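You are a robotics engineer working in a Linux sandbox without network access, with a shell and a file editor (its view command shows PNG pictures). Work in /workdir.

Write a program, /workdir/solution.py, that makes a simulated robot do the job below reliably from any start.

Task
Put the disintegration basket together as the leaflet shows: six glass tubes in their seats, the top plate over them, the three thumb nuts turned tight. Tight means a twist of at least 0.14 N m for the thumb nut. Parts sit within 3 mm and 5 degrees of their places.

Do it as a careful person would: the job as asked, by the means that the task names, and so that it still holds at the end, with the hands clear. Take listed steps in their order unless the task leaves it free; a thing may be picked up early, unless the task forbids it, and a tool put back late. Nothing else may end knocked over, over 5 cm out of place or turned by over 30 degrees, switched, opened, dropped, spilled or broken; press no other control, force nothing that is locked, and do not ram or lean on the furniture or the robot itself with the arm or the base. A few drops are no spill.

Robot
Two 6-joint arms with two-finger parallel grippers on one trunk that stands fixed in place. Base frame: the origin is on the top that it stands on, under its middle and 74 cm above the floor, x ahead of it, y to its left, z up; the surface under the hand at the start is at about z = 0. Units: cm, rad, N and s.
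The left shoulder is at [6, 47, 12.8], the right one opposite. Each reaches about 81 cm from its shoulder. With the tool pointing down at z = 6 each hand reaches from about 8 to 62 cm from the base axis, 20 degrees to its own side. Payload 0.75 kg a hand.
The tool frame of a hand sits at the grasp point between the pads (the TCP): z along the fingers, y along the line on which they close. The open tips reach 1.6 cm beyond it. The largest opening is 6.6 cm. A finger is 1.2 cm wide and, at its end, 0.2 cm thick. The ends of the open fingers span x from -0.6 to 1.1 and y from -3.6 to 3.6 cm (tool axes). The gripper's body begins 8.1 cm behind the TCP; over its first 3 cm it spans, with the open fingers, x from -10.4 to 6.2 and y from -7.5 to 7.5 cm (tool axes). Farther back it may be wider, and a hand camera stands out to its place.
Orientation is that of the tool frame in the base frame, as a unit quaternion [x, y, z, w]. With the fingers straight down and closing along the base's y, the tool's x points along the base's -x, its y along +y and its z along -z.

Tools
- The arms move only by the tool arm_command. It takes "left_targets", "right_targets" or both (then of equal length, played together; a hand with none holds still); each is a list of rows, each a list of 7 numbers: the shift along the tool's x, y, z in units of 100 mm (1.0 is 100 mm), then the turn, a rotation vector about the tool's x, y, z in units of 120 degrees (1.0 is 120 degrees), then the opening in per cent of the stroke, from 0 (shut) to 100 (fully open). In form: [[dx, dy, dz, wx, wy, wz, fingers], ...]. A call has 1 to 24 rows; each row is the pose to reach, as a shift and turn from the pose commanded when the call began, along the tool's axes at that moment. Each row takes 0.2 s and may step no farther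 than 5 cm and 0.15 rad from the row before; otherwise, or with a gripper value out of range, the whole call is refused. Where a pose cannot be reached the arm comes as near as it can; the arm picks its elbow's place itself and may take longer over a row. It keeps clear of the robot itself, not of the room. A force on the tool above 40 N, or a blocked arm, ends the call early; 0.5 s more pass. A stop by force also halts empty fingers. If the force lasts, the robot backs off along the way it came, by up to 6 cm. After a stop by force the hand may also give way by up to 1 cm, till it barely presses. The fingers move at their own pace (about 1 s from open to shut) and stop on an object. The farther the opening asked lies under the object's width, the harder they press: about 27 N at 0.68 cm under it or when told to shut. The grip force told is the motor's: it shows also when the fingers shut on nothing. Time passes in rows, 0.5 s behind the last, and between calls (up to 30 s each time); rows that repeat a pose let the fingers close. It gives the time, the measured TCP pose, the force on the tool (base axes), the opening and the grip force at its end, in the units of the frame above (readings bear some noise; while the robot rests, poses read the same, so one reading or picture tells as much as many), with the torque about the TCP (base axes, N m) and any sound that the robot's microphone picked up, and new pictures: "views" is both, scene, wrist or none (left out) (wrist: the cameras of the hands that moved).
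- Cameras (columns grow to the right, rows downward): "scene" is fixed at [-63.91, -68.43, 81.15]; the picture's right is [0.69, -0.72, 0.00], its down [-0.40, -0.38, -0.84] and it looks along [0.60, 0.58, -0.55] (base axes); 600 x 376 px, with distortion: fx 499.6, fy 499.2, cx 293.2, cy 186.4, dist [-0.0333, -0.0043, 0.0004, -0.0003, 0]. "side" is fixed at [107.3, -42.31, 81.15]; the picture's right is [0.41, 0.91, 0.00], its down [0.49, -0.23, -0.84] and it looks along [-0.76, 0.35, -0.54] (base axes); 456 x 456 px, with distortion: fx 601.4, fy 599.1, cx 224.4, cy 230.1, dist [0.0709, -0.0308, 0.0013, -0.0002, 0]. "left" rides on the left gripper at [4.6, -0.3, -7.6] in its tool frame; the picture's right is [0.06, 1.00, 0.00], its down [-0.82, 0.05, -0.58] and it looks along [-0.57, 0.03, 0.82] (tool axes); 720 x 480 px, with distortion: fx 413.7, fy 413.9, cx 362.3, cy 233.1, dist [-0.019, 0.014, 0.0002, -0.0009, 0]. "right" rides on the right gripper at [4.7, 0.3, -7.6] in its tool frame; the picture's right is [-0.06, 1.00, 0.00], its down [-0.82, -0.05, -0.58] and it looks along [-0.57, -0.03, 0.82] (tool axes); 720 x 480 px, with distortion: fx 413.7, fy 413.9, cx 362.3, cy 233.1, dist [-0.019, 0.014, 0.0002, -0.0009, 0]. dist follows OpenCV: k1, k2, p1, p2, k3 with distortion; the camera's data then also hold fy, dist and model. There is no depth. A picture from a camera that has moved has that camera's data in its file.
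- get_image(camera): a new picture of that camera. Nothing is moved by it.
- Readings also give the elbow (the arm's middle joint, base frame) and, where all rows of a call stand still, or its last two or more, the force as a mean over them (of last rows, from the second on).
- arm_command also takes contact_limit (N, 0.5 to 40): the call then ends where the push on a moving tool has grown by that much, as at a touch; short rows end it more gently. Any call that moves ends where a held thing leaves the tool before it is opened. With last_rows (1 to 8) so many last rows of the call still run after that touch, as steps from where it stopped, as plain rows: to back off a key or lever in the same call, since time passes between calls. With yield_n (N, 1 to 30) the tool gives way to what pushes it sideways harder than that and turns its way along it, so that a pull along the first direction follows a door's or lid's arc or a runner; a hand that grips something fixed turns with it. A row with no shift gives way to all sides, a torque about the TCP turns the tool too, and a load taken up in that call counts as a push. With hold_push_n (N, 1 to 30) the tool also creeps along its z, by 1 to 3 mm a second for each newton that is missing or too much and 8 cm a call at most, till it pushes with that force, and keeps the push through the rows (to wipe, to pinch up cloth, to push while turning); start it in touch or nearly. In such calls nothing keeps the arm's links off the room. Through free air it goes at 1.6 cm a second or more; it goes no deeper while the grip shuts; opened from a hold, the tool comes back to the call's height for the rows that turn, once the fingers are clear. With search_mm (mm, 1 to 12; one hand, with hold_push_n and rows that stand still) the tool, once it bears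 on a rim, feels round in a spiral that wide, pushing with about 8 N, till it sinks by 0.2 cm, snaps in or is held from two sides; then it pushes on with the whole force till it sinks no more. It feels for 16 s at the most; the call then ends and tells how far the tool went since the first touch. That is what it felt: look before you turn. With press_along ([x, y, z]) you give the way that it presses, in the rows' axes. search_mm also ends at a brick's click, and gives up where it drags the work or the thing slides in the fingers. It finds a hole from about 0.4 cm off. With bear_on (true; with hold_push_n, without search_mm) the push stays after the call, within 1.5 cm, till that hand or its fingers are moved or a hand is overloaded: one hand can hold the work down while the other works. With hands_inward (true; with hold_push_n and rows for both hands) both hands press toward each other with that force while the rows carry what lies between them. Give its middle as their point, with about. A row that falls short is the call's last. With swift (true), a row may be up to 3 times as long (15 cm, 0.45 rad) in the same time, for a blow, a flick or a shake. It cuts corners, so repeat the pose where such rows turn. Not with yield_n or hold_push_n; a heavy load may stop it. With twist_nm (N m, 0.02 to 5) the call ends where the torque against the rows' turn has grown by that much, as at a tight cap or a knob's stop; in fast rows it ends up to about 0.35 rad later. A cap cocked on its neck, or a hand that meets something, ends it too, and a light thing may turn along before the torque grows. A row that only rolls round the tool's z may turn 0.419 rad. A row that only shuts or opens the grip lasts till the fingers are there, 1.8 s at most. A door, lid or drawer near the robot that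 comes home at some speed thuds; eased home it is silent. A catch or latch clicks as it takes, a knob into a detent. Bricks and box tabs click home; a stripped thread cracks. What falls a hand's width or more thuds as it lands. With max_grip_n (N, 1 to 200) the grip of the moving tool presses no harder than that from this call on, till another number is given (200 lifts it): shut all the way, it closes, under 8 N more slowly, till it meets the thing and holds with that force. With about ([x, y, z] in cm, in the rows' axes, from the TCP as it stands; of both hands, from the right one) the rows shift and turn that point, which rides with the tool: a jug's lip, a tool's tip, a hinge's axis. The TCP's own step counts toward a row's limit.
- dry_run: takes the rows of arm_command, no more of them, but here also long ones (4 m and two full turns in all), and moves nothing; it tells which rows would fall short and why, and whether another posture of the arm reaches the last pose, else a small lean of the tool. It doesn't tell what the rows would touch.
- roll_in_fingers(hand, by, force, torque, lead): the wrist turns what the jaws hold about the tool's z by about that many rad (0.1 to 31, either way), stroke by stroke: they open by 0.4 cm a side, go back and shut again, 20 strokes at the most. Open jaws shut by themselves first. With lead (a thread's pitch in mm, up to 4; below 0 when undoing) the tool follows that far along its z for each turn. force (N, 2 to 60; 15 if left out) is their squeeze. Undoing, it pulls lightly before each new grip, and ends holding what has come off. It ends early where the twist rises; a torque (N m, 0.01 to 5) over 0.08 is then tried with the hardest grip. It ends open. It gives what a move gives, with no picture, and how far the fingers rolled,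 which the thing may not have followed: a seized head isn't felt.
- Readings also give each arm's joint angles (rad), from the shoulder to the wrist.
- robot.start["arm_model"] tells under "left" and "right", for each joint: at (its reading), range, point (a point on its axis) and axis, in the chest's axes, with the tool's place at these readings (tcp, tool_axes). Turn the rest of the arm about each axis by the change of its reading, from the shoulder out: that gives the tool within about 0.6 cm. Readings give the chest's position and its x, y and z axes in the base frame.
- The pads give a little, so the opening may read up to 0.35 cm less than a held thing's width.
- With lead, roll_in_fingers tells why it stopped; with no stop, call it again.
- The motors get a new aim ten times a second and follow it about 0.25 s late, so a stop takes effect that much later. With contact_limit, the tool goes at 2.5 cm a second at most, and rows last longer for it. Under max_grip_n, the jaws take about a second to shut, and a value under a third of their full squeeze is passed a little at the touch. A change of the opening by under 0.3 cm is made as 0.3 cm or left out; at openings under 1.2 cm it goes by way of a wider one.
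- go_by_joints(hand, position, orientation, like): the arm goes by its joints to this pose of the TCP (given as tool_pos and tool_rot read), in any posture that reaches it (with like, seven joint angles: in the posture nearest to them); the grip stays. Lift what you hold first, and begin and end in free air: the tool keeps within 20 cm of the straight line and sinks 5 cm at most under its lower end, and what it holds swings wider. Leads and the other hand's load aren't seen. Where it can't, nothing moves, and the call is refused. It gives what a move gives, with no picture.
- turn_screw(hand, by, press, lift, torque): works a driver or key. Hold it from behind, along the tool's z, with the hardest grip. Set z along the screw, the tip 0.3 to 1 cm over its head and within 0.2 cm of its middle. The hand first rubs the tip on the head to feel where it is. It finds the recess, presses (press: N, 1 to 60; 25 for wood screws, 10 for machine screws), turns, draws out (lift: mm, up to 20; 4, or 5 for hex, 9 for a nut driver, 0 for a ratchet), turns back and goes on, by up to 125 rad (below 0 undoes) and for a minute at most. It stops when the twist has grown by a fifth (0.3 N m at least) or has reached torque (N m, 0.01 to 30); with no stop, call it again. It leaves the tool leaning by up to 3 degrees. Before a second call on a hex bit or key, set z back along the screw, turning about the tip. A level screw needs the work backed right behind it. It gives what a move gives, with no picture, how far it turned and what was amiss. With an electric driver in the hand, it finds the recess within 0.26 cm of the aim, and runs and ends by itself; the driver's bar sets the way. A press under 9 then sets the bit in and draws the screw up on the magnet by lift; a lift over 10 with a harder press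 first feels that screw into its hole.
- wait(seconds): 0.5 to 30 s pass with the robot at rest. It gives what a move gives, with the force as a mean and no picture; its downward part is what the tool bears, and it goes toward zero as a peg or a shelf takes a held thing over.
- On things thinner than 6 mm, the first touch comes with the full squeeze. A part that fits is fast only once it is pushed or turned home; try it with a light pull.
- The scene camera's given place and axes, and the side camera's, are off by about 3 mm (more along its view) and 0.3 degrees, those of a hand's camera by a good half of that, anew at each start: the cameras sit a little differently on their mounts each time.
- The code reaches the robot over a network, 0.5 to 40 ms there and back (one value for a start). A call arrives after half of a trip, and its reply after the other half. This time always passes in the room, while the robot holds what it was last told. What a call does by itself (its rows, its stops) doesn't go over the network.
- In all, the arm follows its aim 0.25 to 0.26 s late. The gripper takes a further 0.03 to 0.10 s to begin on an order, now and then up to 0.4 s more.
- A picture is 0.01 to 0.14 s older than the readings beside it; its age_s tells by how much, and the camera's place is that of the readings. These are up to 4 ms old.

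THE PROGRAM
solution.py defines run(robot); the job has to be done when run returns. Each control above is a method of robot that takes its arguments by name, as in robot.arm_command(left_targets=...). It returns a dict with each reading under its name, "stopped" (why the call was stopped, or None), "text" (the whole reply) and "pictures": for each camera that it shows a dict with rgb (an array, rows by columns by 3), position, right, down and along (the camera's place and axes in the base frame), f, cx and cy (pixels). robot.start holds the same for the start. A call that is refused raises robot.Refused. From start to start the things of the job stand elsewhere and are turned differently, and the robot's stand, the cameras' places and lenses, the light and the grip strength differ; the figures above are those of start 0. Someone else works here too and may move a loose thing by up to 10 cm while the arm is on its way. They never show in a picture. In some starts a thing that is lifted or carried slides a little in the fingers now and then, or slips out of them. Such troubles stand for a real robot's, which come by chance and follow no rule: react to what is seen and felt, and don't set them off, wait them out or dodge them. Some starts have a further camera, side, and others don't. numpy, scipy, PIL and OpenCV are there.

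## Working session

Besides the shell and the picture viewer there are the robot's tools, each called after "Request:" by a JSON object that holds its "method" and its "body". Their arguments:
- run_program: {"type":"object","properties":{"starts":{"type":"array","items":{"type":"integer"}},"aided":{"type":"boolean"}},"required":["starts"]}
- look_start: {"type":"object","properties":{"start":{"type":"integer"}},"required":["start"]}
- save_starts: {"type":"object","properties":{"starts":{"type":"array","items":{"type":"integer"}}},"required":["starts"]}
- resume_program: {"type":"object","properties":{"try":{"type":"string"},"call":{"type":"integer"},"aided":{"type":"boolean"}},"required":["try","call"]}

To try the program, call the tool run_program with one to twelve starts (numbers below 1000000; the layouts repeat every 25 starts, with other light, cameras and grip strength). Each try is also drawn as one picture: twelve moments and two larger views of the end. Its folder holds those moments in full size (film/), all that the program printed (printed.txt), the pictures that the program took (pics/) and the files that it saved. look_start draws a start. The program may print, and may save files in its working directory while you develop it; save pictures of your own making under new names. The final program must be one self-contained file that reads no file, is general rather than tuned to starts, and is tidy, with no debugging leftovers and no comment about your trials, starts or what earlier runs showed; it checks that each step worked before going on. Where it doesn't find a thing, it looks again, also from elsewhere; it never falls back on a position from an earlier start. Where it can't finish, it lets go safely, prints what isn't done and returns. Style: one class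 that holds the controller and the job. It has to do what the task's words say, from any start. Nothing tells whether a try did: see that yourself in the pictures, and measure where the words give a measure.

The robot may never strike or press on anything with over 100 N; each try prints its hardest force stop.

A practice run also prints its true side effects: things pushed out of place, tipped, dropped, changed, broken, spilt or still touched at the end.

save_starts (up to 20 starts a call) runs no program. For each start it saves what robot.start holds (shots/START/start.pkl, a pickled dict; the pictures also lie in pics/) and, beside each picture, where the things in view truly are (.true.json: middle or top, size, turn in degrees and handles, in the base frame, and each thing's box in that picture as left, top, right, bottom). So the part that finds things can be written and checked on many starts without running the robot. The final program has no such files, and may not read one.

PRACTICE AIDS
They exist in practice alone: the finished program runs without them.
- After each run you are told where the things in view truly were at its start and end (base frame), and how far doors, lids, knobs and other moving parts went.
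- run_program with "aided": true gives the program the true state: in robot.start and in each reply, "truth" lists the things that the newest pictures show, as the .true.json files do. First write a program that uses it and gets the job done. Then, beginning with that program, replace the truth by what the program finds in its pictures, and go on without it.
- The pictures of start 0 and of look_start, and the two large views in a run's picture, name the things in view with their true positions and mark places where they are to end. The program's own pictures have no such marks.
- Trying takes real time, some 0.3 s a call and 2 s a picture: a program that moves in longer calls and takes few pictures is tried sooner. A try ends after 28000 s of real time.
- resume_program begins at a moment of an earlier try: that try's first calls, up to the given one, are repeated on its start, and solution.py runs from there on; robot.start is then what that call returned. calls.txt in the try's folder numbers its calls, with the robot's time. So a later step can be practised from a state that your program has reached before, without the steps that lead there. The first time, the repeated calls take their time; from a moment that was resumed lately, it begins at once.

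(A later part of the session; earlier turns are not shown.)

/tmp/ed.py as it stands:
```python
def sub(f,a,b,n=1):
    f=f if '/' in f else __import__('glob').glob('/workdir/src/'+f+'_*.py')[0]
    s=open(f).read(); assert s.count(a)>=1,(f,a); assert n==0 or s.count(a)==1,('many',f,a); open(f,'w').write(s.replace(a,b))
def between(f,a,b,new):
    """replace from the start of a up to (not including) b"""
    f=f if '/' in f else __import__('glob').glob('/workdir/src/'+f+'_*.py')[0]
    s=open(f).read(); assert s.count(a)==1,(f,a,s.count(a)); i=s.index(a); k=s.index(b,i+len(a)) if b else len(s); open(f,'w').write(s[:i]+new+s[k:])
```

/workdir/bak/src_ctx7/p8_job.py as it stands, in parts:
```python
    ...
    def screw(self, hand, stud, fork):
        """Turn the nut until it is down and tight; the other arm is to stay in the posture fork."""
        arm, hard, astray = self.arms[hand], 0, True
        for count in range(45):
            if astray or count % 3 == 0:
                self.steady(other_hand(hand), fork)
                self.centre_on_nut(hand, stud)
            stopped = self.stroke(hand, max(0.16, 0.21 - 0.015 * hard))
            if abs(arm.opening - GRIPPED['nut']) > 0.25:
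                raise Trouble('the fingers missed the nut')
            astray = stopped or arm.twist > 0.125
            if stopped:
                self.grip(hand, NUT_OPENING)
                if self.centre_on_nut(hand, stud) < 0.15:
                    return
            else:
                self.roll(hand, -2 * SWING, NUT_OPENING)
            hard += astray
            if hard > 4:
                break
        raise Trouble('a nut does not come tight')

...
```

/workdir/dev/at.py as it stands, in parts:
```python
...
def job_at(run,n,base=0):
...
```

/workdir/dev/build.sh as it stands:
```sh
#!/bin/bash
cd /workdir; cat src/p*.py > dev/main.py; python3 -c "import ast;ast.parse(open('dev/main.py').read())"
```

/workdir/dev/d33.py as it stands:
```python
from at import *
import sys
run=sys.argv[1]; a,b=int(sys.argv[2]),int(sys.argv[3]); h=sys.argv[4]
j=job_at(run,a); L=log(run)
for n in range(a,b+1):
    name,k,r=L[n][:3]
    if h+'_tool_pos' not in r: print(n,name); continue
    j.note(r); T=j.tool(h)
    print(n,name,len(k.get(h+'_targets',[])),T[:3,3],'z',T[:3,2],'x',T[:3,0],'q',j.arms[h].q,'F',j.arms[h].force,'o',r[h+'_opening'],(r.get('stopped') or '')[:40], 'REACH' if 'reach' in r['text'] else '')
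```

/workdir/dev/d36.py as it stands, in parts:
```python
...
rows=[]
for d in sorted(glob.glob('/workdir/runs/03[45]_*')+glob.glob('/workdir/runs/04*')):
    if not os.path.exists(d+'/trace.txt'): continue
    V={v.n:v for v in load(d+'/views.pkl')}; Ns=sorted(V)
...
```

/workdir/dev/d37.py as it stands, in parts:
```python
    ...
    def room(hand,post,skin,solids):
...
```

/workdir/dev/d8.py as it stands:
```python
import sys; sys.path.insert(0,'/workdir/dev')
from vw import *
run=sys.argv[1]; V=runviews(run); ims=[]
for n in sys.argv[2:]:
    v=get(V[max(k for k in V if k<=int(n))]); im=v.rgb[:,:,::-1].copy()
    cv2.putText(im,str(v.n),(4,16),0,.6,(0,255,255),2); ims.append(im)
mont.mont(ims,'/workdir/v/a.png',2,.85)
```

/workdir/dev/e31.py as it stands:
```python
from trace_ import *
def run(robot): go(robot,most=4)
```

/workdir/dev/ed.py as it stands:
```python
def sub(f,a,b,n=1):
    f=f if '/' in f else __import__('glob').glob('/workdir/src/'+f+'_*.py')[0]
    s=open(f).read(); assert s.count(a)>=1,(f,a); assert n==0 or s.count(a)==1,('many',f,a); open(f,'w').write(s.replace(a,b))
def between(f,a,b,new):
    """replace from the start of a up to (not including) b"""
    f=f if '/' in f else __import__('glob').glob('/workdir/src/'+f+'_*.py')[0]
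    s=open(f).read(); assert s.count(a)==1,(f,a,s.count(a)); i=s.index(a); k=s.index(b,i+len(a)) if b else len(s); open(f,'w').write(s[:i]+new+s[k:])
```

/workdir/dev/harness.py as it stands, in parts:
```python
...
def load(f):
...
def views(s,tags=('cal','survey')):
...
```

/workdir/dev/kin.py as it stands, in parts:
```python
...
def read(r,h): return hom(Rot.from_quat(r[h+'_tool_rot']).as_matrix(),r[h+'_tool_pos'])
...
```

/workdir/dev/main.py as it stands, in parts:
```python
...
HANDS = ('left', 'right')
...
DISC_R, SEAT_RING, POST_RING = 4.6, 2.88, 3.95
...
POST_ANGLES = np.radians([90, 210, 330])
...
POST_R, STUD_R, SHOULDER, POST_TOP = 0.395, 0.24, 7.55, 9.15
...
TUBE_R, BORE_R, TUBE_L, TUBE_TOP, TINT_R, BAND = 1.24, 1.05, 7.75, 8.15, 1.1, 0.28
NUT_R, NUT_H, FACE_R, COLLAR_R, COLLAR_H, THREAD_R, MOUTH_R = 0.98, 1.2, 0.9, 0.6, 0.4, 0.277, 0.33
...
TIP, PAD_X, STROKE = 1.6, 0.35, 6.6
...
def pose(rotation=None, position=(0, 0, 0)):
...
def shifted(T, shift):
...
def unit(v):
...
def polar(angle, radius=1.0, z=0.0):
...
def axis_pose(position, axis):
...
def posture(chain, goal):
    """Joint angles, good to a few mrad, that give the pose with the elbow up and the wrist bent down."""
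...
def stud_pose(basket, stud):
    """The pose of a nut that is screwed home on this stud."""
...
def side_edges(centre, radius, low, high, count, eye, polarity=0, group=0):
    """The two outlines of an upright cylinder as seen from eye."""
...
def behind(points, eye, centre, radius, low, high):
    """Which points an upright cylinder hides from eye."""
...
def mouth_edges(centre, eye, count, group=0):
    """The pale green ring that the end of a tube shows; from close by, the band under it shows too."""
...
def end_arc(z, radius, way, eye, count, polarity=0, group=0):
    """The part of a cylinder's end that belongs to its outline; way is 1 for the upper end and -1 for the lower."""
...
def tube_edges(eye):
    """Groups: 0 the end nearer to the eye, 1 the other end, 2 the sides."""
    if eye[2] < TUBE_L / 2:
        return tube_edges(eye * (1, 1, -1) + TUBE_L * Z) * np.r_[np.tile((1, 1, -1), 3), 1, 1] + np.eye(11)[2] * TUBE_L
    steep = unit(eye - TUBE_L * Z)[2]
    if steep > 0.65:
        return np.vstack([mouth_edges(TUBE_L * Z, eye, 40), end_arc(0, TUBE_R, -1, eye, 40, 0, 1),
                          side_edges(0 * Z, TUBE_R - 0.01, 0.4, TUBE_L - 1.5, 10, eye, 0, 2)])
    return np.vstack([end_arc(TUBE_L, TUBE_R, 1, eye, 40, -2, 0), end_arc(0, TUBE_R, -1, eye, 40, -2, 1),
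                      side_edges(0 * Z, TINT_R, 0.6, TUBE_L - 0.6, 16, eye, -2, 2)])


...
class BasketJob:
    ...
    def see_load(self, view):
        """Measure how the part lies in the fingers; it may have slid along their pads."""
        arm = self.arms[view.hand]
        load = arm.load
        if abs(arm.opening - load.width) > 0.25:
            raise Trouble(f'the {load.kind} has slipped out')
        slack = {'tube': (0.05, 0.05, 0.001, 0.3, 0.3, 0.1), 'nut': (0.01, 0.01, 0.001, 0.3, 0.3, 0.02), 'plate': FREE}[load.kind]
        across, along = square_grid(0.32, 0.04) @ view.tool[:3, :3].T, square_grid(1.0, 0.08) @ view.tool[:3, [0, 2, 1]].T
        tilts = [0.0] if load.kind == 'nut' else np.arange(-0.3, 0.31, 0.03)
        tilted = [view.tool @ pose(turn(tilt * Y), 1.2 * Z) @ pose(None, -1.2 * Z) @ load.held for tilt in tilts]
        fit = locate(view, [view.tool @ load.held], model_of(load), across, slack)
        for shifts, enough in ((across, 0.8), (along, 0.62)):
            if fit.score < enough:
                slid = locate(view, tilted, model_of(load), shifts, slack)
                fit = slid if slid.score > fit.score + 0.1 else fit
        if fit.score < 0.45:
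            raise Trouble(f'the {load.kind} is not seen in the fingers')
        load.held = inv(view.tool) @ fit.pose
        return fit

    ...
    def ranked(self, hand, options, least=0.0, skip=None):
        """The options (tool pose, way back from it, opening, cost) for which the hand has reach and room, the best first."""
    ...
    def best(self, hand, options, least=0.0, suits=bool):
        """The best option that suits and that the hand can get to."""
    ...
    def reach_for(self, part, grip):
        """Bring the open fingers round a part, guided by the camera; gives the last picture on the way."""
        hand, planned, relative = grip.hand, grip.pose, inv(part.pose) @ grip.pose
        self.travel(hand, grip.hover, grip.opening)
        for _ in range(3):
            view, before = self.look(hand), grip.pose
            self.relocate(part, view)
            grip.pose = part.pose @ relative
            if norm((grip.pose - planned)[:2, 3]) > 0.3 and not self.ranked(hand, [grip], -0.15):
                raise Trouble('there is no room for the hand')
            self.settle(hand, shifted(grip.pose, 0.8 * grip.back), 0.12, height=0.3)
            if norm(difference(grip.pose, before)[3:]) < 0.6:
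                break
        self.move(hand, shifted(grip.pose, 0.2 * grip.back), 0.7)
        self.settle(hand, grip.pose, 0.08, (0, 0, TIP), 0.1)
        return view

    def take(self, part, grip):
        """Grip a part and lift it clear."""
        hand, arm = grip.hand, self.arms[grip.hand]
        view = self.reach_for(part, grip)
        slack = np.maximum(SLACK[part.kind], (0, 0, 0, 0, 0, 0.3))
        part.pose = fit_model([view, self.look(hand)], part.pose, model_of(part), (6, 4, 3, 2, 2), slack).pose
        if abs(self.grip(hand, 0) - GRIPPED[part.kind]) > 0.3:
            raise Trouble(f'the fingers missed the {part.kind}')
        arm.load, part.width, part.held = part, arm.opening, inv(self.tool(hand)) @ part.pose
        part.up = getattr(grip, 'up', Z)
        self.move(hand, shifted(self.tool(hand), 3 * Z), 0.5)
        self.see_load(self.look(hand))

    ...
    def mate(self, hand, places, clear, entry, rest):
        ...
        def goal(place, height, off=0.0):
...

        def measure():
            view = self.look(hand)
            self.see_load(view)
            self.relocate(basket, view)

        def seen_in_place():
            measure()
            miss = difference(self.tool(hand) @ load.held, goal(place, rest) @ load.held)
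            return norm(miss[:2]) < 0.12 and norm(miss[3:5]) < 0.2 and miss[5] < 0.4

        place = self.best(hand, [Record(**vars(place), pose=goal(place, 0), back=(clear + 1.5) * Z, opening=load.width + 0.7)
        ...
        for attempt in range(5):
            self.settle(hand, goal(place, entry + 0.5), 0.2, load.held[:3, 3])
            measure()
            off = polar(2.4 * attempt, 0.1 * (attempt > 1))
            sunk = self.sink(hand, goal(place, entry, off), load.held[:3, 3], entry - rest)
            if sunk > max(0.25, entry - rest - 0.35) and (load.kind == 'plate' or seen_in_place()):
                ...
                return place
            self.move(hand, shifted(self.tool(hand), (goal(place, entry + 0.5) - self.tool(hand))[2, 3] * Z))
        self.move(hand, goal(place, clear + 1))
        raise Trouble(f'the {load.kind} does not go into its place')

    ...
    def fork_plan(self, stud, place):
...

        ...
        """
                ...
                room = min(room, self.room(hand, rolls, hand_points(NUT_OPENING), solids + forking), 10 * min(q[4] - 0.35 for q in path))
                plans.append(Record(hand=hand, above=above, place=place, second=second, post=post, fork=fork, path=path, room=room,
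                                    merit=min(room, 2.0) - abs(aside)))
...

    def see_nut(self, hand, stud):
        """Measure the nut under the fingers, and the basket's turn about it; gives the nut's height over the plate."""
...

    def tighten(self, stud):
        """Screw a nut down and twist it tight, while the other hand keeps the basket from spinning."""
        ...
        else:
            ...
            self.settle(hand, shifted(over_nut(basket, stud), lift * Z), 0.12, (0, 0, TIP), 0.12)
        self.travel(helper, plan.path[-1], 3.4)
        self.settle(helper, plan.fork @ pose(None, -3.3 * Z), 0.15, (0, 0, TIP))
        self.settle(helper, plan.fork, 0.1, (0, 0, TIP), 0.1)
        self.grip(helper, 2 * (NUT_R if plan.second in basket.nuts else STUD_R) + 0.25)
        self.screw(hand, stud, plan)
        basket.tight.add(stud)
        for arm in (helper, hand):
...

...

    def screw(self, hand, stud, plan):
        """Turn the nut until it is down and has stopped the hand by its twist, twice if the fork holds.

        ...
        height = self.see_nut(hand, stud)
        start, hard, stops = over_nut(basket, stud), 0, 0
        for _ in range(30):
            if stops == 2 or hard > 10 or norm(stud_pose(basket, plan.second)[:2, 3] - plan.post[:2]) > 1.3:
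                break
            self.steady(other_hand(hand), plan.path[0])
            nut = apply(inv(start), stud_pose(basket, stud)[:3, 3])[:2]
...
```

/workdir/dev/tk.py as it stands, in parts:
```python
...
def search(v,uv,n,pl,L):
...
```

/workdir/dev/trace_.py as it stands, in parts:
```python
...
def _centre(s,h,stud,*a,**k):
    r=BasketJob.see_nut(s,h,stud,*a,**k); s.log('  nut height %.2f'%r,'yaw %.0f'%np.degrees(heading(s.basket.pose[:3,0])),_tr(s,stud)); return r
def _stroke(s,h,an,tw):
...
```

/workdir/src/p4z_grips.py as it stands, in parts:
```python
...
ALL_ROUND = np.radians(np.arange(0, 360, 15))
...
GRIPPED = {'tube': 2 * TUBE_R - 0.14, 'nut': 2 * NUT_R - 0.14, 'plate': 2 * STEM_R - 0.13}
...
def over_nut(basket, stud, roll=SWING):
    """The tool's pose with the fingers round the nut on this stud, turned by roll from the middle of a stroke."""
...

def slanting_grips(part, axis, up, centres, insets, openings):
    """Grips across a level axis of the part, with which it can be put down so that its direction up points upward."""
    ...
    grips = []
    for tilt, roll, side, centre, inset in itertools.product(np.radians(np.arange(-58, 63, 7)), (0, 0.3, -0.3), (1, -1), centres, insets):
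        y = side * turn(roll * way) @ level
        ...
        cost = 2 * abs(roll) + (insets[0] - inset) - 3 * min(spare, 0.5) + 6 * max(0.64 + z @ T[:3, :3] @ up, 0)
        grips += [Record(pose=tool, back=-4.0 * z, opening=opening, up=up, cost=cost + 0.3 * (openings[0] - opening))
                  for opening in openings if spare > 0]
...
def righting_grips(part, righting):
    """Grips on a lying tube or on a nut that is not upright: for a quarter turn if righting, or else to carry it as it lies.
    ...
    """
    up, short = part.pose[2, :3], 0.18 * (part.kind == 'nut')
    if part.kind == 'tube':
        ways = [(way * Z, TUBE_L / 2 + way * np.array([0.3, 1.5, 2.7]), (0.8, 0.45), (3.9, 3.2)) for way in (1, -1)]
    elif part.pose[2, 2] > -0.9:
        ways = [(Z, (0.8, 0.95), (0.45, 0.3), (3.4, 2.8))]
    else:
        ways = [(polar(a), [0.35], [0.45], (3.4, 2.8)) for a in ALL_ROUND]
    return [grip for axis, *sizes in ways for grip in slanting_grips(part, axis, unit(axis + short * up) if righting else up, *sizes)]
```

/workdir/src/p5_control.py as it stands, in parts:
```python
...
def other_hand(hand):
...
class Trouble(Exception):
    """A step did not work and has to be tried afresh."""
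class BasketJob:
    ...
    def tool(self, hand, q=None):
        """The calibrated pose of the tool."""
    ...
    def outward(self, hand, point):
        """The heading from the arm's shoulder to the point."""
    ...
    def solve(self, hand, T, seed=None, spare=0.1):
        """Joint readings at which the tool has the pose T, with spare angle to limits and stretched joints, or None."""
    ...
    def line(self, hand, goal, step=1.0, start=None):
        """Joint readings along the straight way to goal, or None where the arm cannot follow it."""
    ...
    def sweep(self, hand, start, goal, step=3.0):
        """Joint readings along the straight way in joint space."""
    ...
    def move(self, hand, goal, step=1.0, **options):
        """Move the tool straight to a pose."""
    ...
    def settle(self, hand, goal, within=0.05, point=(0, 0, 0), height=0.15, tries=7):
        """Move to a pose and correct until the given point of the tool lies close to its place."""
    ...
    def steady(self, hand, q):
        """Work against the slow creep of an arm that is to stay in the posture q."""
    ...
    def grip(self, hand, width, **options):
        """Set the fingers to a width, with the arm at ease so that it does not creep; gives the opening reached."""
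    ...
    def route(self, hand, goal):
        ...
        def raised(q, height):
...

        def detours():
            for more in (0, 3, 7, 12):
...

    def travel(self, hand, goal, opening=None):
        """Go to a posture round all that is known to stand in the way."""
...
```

```bash
cd /workdir/dev; cat > p.py <<'E'
from ed import *
between('p5','''        def detours():''','''    def travel(''','''        def exits(q):
            T = self.tool(hand, q)
            inward = polar(self.outward(hand, T[:3, 3]), -1.0)
            ways = itertools.product((-T[:3, 2], unit(Z + inward), unit(Z + 3 * inward), Z), (6, 11))
            return [found for way, length in ways if (found := self.solve(hand, shifted(T, length * way), q)) is not None]

        def clear(a, b):
            need = min([0.5] + ends[:1] * (a is start) + ends[1:] * (b is goal))
            return self.room(hand, self.sweep(hand, a, b, 1.5), skin, solids) >= need

        def detours():
            for more in (0, 3, 7, 12):
                yield [raised(start, first + more), raised(goal, last + more)]
            for height in (0, 4, 8):
                yield from ([raised(start, height)], [raised(goal, height)], [raised(start, height), raised(goal, height)])
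            home = self.home(hand)
            yield from ([raised(start, a), home, raised(goal, b)] for a in (first + 2, 0) for b in (last + 2, 0))
            for a, b in itertools.product([q for q in exits(start) if clear(start, q)], [q for q in exits(goal) if clear(q, goal)][:3]):
                yield from ([a, b], [a, home, b])
            for aside in np.random.default_rng(self.setbacks).normal(0, (0.3, 0.2, 0.2, 0.4, 0.2, 0.8), (30, 6)):
                middle = (start + goal + home) / 3 + aside
                yield [raised(start, 5), self.solve(hand, self.tool(hand, middle), middle), raised(goal, 5)]

        for vias in detours():
            stops = [start, *(via for via in vias if via is not start and via is not goal), goal]
            legs = list(zip(stops, stops[1:]))
            if all(via is not None for via in vias) and all(clear(a, b) for a, b in legs):
                return [q for a, b in legs for q in self.sweep(hand, a, b) + [b]][:-1]
        return None

''')
sub('p7','''            return norm(miss[:2]) < 0.12 and norm(miss[3:5]) < 0.2 and miss[5] < 0.4
''','''            return norm(miss[:2]) < 0.12 and norm(miss[3:5]) + max(miss[5], -0.1) < 0.8 * (entry - rest)

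        def rise_to(height):
            self.move(hand, shifted(self.tool(hand), (goal(place, height) - self.tool(hand))[2, 3] * Z))

        def comes_down():
            """Whether the part gets from over the basket to just over its place without meeting anything."""
            for height in np.arange(clear - 2.6, entry + 1.5, -2.0):
                self.move(hand, goal(place, height), learn=False)
                if (self.tool(hand) - goal(place, height))[2, 3] > 0.6:
                    return False
            return True
''')
sub('p7','''        measure()
        self.settle(hand, goal(place, clear), 0.12, load.held[:3, 3], 0.2)
        for attempt in range(5):
''','''        for _ in range(3):
            measure()
            self.settle(hand, goal(place, clear), 0.12, load.held[:3, 3], 0.2)
            if comes_down():
                break
            rise_to(clear + 1)
        else:
            raise Trouble(f'something is in the way of the {load.kind}')
        for attempt in range(5):
''')
sub('p7','''            self.move(hand, shifted(self.tool(hand), (goal(place, entry + 0.5) - self.tool(hand))[2, 3] * Z))
        self.move(hand, goal(place, clear + 1))
''','''            rise_to(entry + 0.5)
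        rise_to(clear + 1)
''')
sub('p6','fit = slid if slid.score > fit.score + 0.1 else fit','fit = slid if slid.score * slid.count > (fit.score + 0.1) * fit.count else fit')
sub('p3','''        return np.vstack([mouth_edges(TUBE_L * Z, eye, 40), end_arc(0, TUBE_R, -1, eye, 40, 0, 1),
                          side_edges(0 * Z, TUBE_R - 0.01, 0.4, TUBE_L - 1.5, 10, eye, 0, 2)])
''','''        body = np.vstack([end_arc(0, TUBE_R, -1, eye, 40, 0, 1), side_edges(0 * Z, TUBE_R - 0.01, 0.4, TUBE_L - 1.5, 10, eye, 0, 2)])
        return np.vstack([mouth_edges(TUBE_L * Z, eye, 40), body[~behind(body, eye, 0 * Z, TUBE_R + 0.05, TUBE_L - BAND, TUBE_L)]])
''')
E
python3 p.py; ./build.sh; python3 d37.py | grep -v leg | tail -12 | cut -c1-150; cat > d38.py <<'E'
from vw import *
import re,os
for d in sorted(glob.glob('/workdir/runs/03[45]_*')+glob.glob('/workdir/runs/04*')):
    if not os.path.exists(d+'/trace.txt'): continue
    L=open(d+'/trace.txt').read().split('\n'); out=[]
    for i,l in enumerate(L):
        m=re.search(r'grip (\w+) (0.73|2.21) ->',l)
        if m and 'nut height' in L[i+1] and 'nut height' in L[i-1]:
            try: A,B=[eval(x[x.index('(('):]) for x in (L[i-1],L[i+1])]
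            except: continue
            P=[np.array([np.array(x[1][0][0])+polar(np.radians(x[1][0][1])+a,POST_RING) for a in POST_ANGLES]) for x in (A,B)]
            out.append('%s%s %.1f'%(m[1][0],m[2][0],norm(P[0]-P[1],axis=1).max()))
    print(d[-12:],out)
E
python3 d38.py
```

```text
(np.float64(0.30311089580173134), np.int64(3), 51, array([ 2.6 ,  3.64, -4.  ]), array([ 38.31, -35.27,   9.42]))
0 [1.28 0.47 1.25 0.26 1.53 0.94] True
1 [ 1.33  0.46  1.26 -0.17  1.52 -1.07] True
[ 0.17 -0.02  2.26  0.38  0.84  1.51] True
True
True
start 0
(np.float64(2.266812278610028), np.int64(32), 52, array([ 0.85, -1.3 ,  1.6 ]), array([18.82,  5.89, 10.3 ])) [[-0.3   0.74  0.6  19.08]
 [ 0.32  0.67 -0.67  7.57]
 [-0.9  -0.01 -0.43 11.75]
 [ 0.    0.    0.    1.  ]]
True
s/034_start0 []
s/034_start1 []
/034_start10 []
/034_start13 []
/034_start14 []
/034_start17 []
/034_start18 []
/034_start22 []
s/035_start0 ['l0 0.0', 'l0 0.0', 'r2 0.1']
/035_start10 ['l0 0.0', 'l2 0.0']
/035_start13 ['r0 0.0', 'l2 0.1']
/035_start18 ['l0 0.0']
s/040_start0 ['l0 0.0', 'l0 0.1', 'r2 0.2']
/040_start10 ['l0 0.0', 'l2 0.0']
/040_start13 ['r0 0.0', 'l2 0.0', 'l2 0.1']
/040_start14 []
s/040_start5 ['l0 1.1', 'l0 1.2', 'l2 0.0', 'l2 0.0']
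s/040_start8 ['l0 0.0', 'l2 0.2', 'l2 0.0']
```

```bash
cd /workdir/dev; python3 d33.py 040_start5 418 427 left | cut -c1-170; python3 d8.py 040_start5 409 428 511 520
```

```text
418 arm_command 2 [16.92  8.1  11.32] z [ 0.53 -0.72 -0.44] x [-0.26  0.35 -0.9 ] q [ 1.54 -0.03  2.47 -2.03  0.67  2.42] F [-0.7  6.   0.7] o 3.43  
419 arm_command 5 [18.58  5.81  9.83] z [ 0.54 -0.72 -0.44] x [-0.26  0.35 -0.9 ] q [ 1.48  0.08  2.4  -2.13  0.66  2.5 ] F [-2.4  7.7  1.1] o 3.43  
420 arm_command 2 [18.57  5.67 10.19] z [ 0.53 -0.73 -0.43] x [-0.26  0.34 -0.9 ] q [ 1.48  0.07  2.39 -2.14  0.66  2.51] F [-1.4 -2.  -7.5] o 3.43  
421 arm_command 2 [18.54  5.68  9.8 ] z [ 0.53 -0.72 -0.44] x [-0.26  0.35 -0.9 ] q [ 1.48  0.08  2.39 -2.15  0.66  2.51] F [0.4 0.9 4.4] o 3.43  
422 arm_command 2 [18.61  5.73 10.24] z [ 0.53 -0.73 -0.43] x [-0.26  0.34 -0.9 ] q [ 1.48  0.07  2.4  -2.15  0.66  2.51] F [-0.4 -9.5 -6.2] o 3.43  
423 arm_command 2 [18.48  5.75  9.69] z [ 0.53 -0.72 -0.44] x [-0.26  0.36 -0.9 ] q [ 1.48  0.08  2.4  -2.13  0.66  2.5 ] F [0.1 8.5 1.9] o 3.43  
424 arm_command 2 [18.6   5.67 10.23] z [ 0.53 -0.73 -0.43] x [-0.26  0.34 -0.9 ] q [ 1.48  0.07  2.4  -2.16  0.66  2.52] F [ -0.1 -11.2  -5.6] o 3.43  
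425 arm_command 2 [18.63  5.8   9.77] z [ 0.53 -0.72 -0.44] x [-0.26  0.36 -0.9 ] q [ 1.48  0.08  2.4  -2.14  0.66  2.5 ] F [-0.1  7.8  1.8] o 3.43  
426 arm_command 1 [18.64  5.84  9.7 ] z [ 0.54 -0.72 -0.44] x [-0.26  0.36 -0.9 ] q [ 1.48  0.08  2.4  -2.13  0.65  2.49] F [ 0.9  0.3 -3.6] o 3.43  
427 arm_command 3 [18.72  5.83  9.85] z [ 0.54 -0.72 -0.44] x [-0.25  0.36 -0.9 ] q [ 1.48  0.08  2.4  -2.14  0.66  2.49] F [ 1.3  0.9 -0.8] o 0.69  
```

View /workdir/v/a.png

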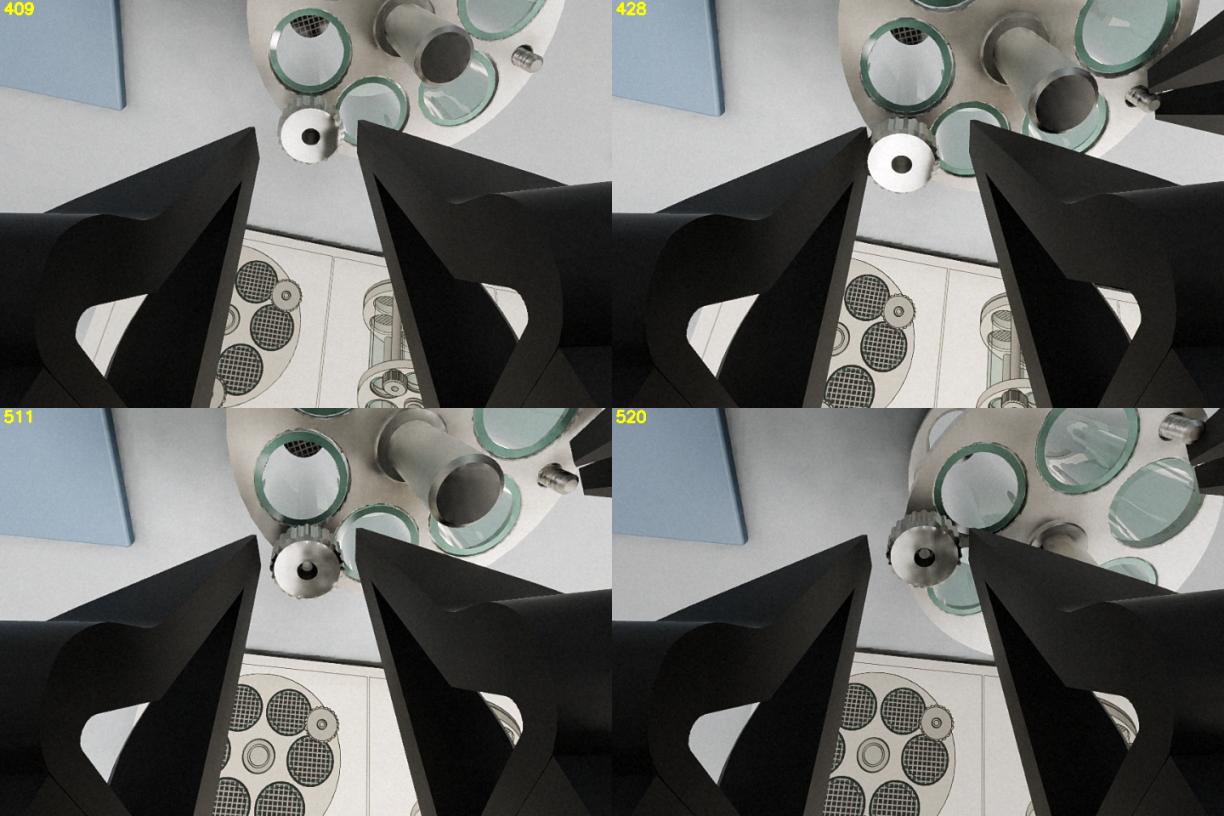

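```bash
cd /workdir/dev; cat > p.py <<'E'
from ed import *
sub('p8','''        self.travel(helper, plan.path[-1], 3.4)
        self.settle(helper, plan.fork @ pose(None, -3.3 * Z), 0.15, (0, 0, TIP))
        self.settle(helper, plan.fork, 0.1, (0, 0, TIP), 0.1)
        self.grip(helper, 2 * (NUT_R if plan.second in basket.nuts else STUD_R) + 0.25)
        self.screw(hand, stud, plan)
''','''        self.travel(helper, plan.path[-1], 3.4)
        self.screw(hand, stud, plan.second, self.make_fork(stud, plan))
''')
sub('p8','''    def tighten(self, stud):''','''    def make_fork(self, stud, plan):
        """Put the helping fingers round the second stud, higher if they push the basket along; gives their posture."""
        basket, helper, fork = self.basket, other_hand(plan.hand), plan.fork
        for _ in range(3):
            before = stud_pose(basket, plan.second)
            self.settle(helper, fork @ pose(None, -3.3 * Z), 0.2, (0, 0, TIP))
            self.settle(helper, fork, 0.2, (0, 0, TIP))
            self.see_nut(plan.hand, stud)
            pushed = (stud_pose(basket, plan.second) - before)[:3, 3]
            if norm(pushed) < 0.45:
                self.grip(helper, 2 * (NUT_R if plan.second in basket.nuts else STUD_R) + 0.25)
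                return self.line(helper, fork)[-1]
            fork = shifted(fork, pushed + 0.25 * Z)
        raise Trouble('the helping fingers do not get round the stud')

    def tighten(self, stud):''')
sub('p8','def screw(self, hand, stud, plan):','def screw(self, hand, stud, second, fork):')
sub('p8','''        start, hard, stops = over_nut(basket, stud), 0, 0
''','''        start, post, hard, stops = over_nut(basket, stud), stud_pose(basket, second), 0, 0
''')
sub('p8','norm(stud_pose(basket, plan.second)[:2, 3] - plan.post[:2]) > 1.3','norm((stud_pose(basket, second) - post)[:2, 3]) > 1.3')
sub('p8','self.steady(other_hand(hand), plan.path[0])','self.steady(other_hand(hand), fork)')
sub('p8','second=second, post=post, fork=fork','second=second, fork=fork')
P='/workdir/src/p4z_grips.py'
sub(P,'def slanting_grips(part, axis, up, centres, insets, openings):','def slanting_grips(part, axis, up, centres, insets, openings, width, rolls=(0, 0.3, -0.3)):')
sub(P,"itertools.product(np.radians(np.arange(-58, 63, 7)), (0, 0.3, -0.3), (1, -1), centres, insets)","itertools.product(np.radians(np.arange(-58, 63, 7)), rolls, (1, -1), centres, insets)")
sub(P,"opening=opening, up=up, cost","opening=opening, up=up, width=width, cost")
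sub(P,'''    up, short = part.pose[2, :3], 0.18 * (part.kind == 'nut')
    if part.kind == 'tube':
        ways = [(way * Z, TUBE_L / 2 + way * np.array([0.3, 1.5, 2.7]), (0.8, 0.45), (3.9, 3.2)) for way in (1, -1)]
    elif part.pose[2, 2] > -0.9:
        ways = [(Z, (0.8, 0.95), (0.45, 0.3), (3.4, 2.8))]
    else:
        ways = [(polar(a), [0.35], [0.45], (3.4, 2.8)) for a in ALL_ROUND]
''','''    up, short, width = part.pose[2, :3], 0.18 * (part.kind == 'nut'), GRIPPED[part.kind]
    if part.kind == 'tube':
        ways = [(way * Z, TUBE_L / 2 + way * np.array([0.3, 1.5, 2.7]), (0.8, 0.45), (3.9, 3.2), width) for way in (1, -1)]
    elif part.pose[2, 2] > -0.9:
        by_faces = (unit(np.cross(up, Z)), [NUT_H / 2], [0.45], (2.8, 2.2), NUT_H - 0.14, [0])
        ways = [(Z, (0.8, 0.95), (0.45, 0.3), (3.4, 2.8), width)] + [by_faces] * (not righting)
    else:
        ways = [(polar(a), [0.35], [0.45], (3.4, 2.8), width) for a in ALL_ROUND]
''')
sub('p7',"if abs(self.grip(hand, 0) - GRIPPED[part.kind]) > 0.3:","if abs(self.grip(hand, 0) - getattr(grip, 'width', GRIPPED[part.kind])) > 0.3:")
E
python3 p.py; ./build.sh; cat > d39.py <<'E'
from at import *
from lay import layout
j=job_at('040_start10',900); V={v.n:v for v in load('/workdir/runs/040_start10/views.pkl')}
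for h in HANDS: j.arms[h].q=j.home(h); j.arms[h].load=None
def tryit(h,part):
    j.parts=[j.basket,part]
    for righting in (True,False):
        G=righting_grips(part,righting); R=j.ranked(h,G)
        try: g=j.best(h,G); print('  ',righting,len(G),len(R),g.pose[:3,2],g.pose[:3,1],g.width,'%.1f'%g.cost)
        except Trouble as e: print('  ',righting,len(G),len(R),e)
for a in range(0,360,30):
    ax=polar(np.radians(a-60)); print(a,ax)
    tryit('right',Record(kind='nut',pose=axis_pose(np.array([18.4,-37.7,NUT_R])-.6*ax,ax)))
j.boards=[]
for c,yaw in (((12,32.9,1.24),49),((18.1,36.4,1.24),-4),((13.7,31.7,1.24),-168),((8.4,28.3,1.24),-86)):
  for e in (0,90):
    ax=polar(np.radians(yaw+e)); print(c,yaw+e)
    tryit('left',Record(kind='tube',pose=axis_pose(np.array(c)-TUBE_L/2*ax,ax)))
E
python3 d39.py
```

```text
0 [ 0.5  -0.87  0.  ]
   True 208 0 there is no room for the hand
   False 270 0 there is no room for the hand
30 [ 0.87 -0.5   0.  ]
   True 204 14 [-0.63  0.37 -0.68] [-0.5  -0.87  0.  ] 1.8199999999999998 -0.8
   False 270 18 [-0.63  0.37 -0.68] [-0.5  -0.87  0.  ] 1.8199999999999998 -0.5
60 [1. 0. 0.]
   True 208 0 there is no room for the hand
   False 270 5 [ 0.   -0.44 -0.9 ] [-1.  0.  0.] 1.06 -0.3
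90 [0.87 0.5  0.  ]
   True 204 0 there is no room for the hand
   False 270 0 there is no room for the hand
120 [0.5  0.87 0.  ]
   True 208 0 there is no room for the hand
   False 270 1 [-0.67  0.39 -0.63] [-0.5  -0.87  0.  ] 1.06 0.5
150 [0. 1. 0.]
   True 208 0 there is no room for the hand
   False 270 1 [-0.   -0.33 -0.95] [ 1. -0.  0.] 1.8199999999999998 0.3
180 [-0.5   0.87  0.  ]
   True 208 0 there is no room for the hand
   False 270 0 there is no room for the hand
210 [-0.87  0.5   0.  ]
   True 208 0 there is no room for the hand
   False 270 0 there is no room for the hand
240 [-1.  0.  0.]
   True 204 0 there is no room for the hand
   False 270 7 [-0.   -0.5  -0.87] [-1.  0.  0.] 1.06 -0.1
270 [-0.87 -0.5   0.  ]
   True 208 0 there is no room for the hand
   False 270 0 there is no room for the hand
300 [-0.5  -0.87  0.  ]
   True 208 0 there is no room for the hand
   False 270 2 [-0.63  0.37 -0.68] [-0.5  -0.87  0.  ] 1.06 0.7
330 [-0. -1.  0.]
   True 208 0 there is no room for the hand
   False 270 35 [-0.   -0.5  -0.87] [-1.  0.  0.] 1.8199999999999998 -1.2
(12, 32.9, 1.24) 49
   True 864 65 [ 0.36  0.41 -0.84] [ 0.75 -0.66  0.  ] 2.34 -2.3
   False 696 100 [ 0.29  0.33 -0.9 ] [ 0.75 -0.66  0.  ] 2.34 -2.9
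(12, 32.9, 1.24) 139
   True 864 60 [-0.41  0.36 -0.84] [0.66 0.75 0.  ] 2.34 -2.6
   False 648 104 [-0.16  0.14 -0.98] [0.66 0.75 0.  ] 2.34 -3.3
(18.1, 36.4, 1.24) -4
   True 864 84 [-0.54  0.04 -0.84] [0.07 1.   0.  ] 2.34 -2.5
   False 696 204 [-0.32  0.02 -0.95] [0.07 1.   0.  ] 2.34 -3.2
(18.1, 36.4, 1.24) 86
   True 864 94 [ 0.04  0.54 -0.84] [ 1.   -0.07  0.  ] 2.34 -2.4
   False 648 189 [ 0.01  0.09 -1.  ] [ 1.   -0.07  0.  ] 2.34 -3.1
(13.7, 31.7, 1.24) -168
   True 864 71 [-0.53 -0.11 -0.84] [-0.21  0.98  0.  ] 2.34 -2.4
   False 648 92 [-0.43 -0.09 -0.9 ] [-0.21  0.98  0.  ] 2.34 -3.0
(13.7, 31.7, 1.24) -78
   True 864 61 [-0.11  0.53 -0.84] [0.98 0.21 0.  ] 2.34 -2.6
   False 648 130 [-0.04  0.2  -0.98] [0.98 0.21 0.  ] 2.34 -3.3
(8.4, 28.3, 1.24) -86
   True 864 62 [-0.04  0.54 -0.84] [1.   0.07 0.  ] 2.34 -2.6
   False 648 158 [-0.01  0.09 -1.  ] [1.   0.07 0.  ] 2.34 -3.2
(8.4, 28.3, 1.24) 4
   True 864 128 [-0.54 -0.04 -0.84] [-0.07  1.    0.  ] 2.34 -2.3
   False 696 212 [-0.32 -0.02 -0.95] [-0.07  1.    0.  ] 2.34 -3.0
```

```bash
cd /workdir && cat solution.py && wc -l src/p*.py && cat dev/d39.py && ls runs | tail -10
```

```text
import sys; sys.path.insert(0,'/workdir/dev')
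from e31 import run
   202 src/p1_geometry.py
   118 src/p2_space.py
   373 src/p3_vision.py
   279 src/p4_finding.py
    54 src/p4z_grips.py
   372 src/p5_control.py
   227 src/p6_seeing.py
   225 src/p7_handling.py
   318 src/p8_job.py
  2168 total
from at import *
from lay import layout
j=job_at('040_start10',900); V={v.n:v for v in load('/workdir/runs/040_start10/views.pkl')}
for h in HANDS: j.arms[h].q=j.home(h); j.arms[h].load=None
def tryit(h,part):
    j.parts=[j.basket,part]
    for righting in (True,False):
        G=righting_grips(part,righting); R=j.ranked(h,G)
        try: g=j.best(h,G); print('  ',righting,len(G),len(R),g.pose[:3,2],g.pose[:3,1],g.width,'%.1f'%g.cost)
        except Trouble as e: print('  ',righting,len(G),len(R),e)
for a in range(0,360,30):
    ax=polar(np.radians(a-60)); print(a,ax)
    tryit('right',Record(kind='nut',pose=axis_pose(np.array([18.4,-37.7,NUT_R])-.6*ax,ax)))
j.boards=[]
for c,yaw in (((12,32.9,1.24),49),((18.1,36.4,1.24),-4),((13.7,31.7,1.24),-168),((8.4,28.3,1.24),-86)):
  for e in (0,90):
    ax=polar(np.radians(yaw+e)); print(c,yaw+e)
    tryit('left',Record(kind='tube',pose=axis_pose(np.array(c)-TUBE_L/2*ax,ax)))
036_start18
037_start18
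038_start10
039_start10
040_start0
040_start10
040_start13
040_start14
040_start5
040_start8
```

```bash
cd /workdir && cat src/p4z*.py && cat dev/at.py
```

```text
# -------------------------------------------------------------------------------------- grips
# A grip holds the tool's pose, the way back from it to where the hand waits, the opening, and a cost.

ALL_ROUND = np.radians(np.arange(0, 360, 15))
SWING, NUT_OPENING = 0.8, 2.8
GRIPPED = {'tube': 2 * TUBE_R - 0.14, 'nut': 2 * NUT_R - 0.14, 'plate': 2 * STEM_R - 0.13}


def upright_grips(top, depth, yaws, openings, across=PAD_X, pitch=0.0):
    """Grips along the axis of a round thing, or pitched against it, with the fingertips at this depth under its top."""
    tools = [top @ pose(downward(yaw, pitch), (0.5 - depth) * Z) @ pose(None, (-across, 0, 0.5 - TIP)) for yaw in yaws]
    return [Record(pose=tool, back=-(depth + 2.2) * tool[:3, 2], opening=opening, cost=0.3 * (openings[0] - opening))
            for tool in tools for opening in openings]


def over_nut(basket, stud, roll=SWING):
    """The tool's pose with the fingers round the nut on this stud, turned by roll from the middle of a stroke."""
    nut = stud_pose(basket, stud)[:3, 3]
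    return pose(downward(heading(nut - basket.pose[:3, 3]) + roll), nut + (0.5 + TIP) * Z) @ pose(None, -0.15 * X)


def slanting_grips(part, axis, up, centres, insets, openings, width, rolls=(0, 0.3, -0.3)):
    """Grips across a level axis of the part, with which it can be put down so that its direction up points upward."""
    T, floor = part.pose, (PART_SKIN[part.kind] @ up).min()
    way, hand = T[:3, :3] @ axis, hand_points(openings[0])
    level = unit(np.cross(Z, way))
    grips = []
    for tilt, roll, side, centre, inset in itertools.product(np.radians(np.arange(-58, 63, 7)), rolls, (1, -1), centres, insets):
        y = side * turn(roll * way) @ level
        z = side * np.cos(tilt) * np.cross(y, way) - np.sin(tilt) * way
        tool = pose(np.c_[np.cross(y, z), y, z], apply(T, centre * Z)) @ pose(None, (-PAD_X, 0, inset - TIP))
        spare = (apply(inv(T) @ tool, hand[:, :3]) @ up - floor - hand[:, 3]).min()
        cost = 2 * abs(roll) + (insets[0] - inset) - 3 * min(spare, 0.5) + 6 * max(0.64 + z @ T[:3, :3] @ up, 0)
        grips += [Record(pose=tool, back=-4.0 * z, opening=opening, up=up, width=width, cost=cost + 0.3 * (openings[0] - opening))
                  for opening in openings if spare > 0]
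    return grips


def righting_grips(part, righting):
    """Grips on a lying tube or on a nut that is not upright: for a quarter turn if righting, or else to carry it as it lies.

    A nut is turned a little less, which leaves the hand more room, and tips over the rest by itself.
    """
    up, short, width = part.pose[2, :3], 0.18 * (part.kind == 'nut'), GRIPPED[part.kind]
    if part.kind == 'tube':
        ways = [(way * Z, TUBE_L / 2 + way * np.array([0.3, 1.5, 2.7]), (0.8, 0.45), (3.9, 3.2), width) for way in (1, -1)]
    elif part.pose[2, 2] > -0.9:
        by_faces = (unit(np.cross(up, Z)), [NUT_H / 2], [0.45], (2.8, 2.2), NUT_H - 0.14, [0])
        ways = [(Z, (0.8, 0.95), (0.45, 0.3), (3.4, 2.8), width)] + [by_faces] * (not righting)
    else:
        ways = [(polar(a), [0.35], [0.45], (3.4, 2.8), width) for a in ALL_ROUND]
    return [grip for axis, *sizes in ways for grip in slanting_grips(part, axis, unit(axis + short * up) if righting else up, *sizes)]
import pickle,glob,re,numpy as np
from harness import *
import main
from main import *
np.set_printoptions(precision=2,suppress=True,linewidth=200)
_L={}
def log(run):
    if run not in _L: _L[run]=[x for x in load(f'/workdir/runs/{run}/log.pkl') if 'refused' not in x[2]]
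    return _L[run]
def job_at(run,n,base=0):
    cks=sorted(int(re.findall(r'ck_(\d+)',f)[0]) for f in glob.glob(f'/workdir/runs/{run}/ck_*.pkl'))
    c=max(k for k in cks if k<=n)
    j,_=restore(BasketJob,None,f'/workdir/runs/{run}/ck_{c}.pkl')
    L=log(run)
    for k in range(n-base,0,-1):
        if 'left_tool_pos' in L[k][2]: j.note(L[k][2]); break
    V=[v for v in load(f'/workdir/runs/{run}/views.pkl') if v.n<=n]
    if V and V[-1].n>=c:
        j.basket.__dict__.update(V[-1].basket.__dict__)
    for a in j.arms.values(): a.fingers=a.opening
    return j
def worst(j,hand,q,skin,solids):
    arm=j.arms[hand]; T,_,J=forward(arm.chain,q+arm.offsets)
    P=np.vstack([apply(T,skin[:,:3]),np.linspace(J[2],J[4],8)]); need=np.r_[skin[:,3],np.full(8,5.)]
    D=np.array([distances(P,[s])-need for s in solids]); k,i=np.unravel_index(D.argmin(),D.shape)
    return D.min(),k,len(solids),(skin[i,:3] if i<len(skin) else 'forearm'),P[i]
```

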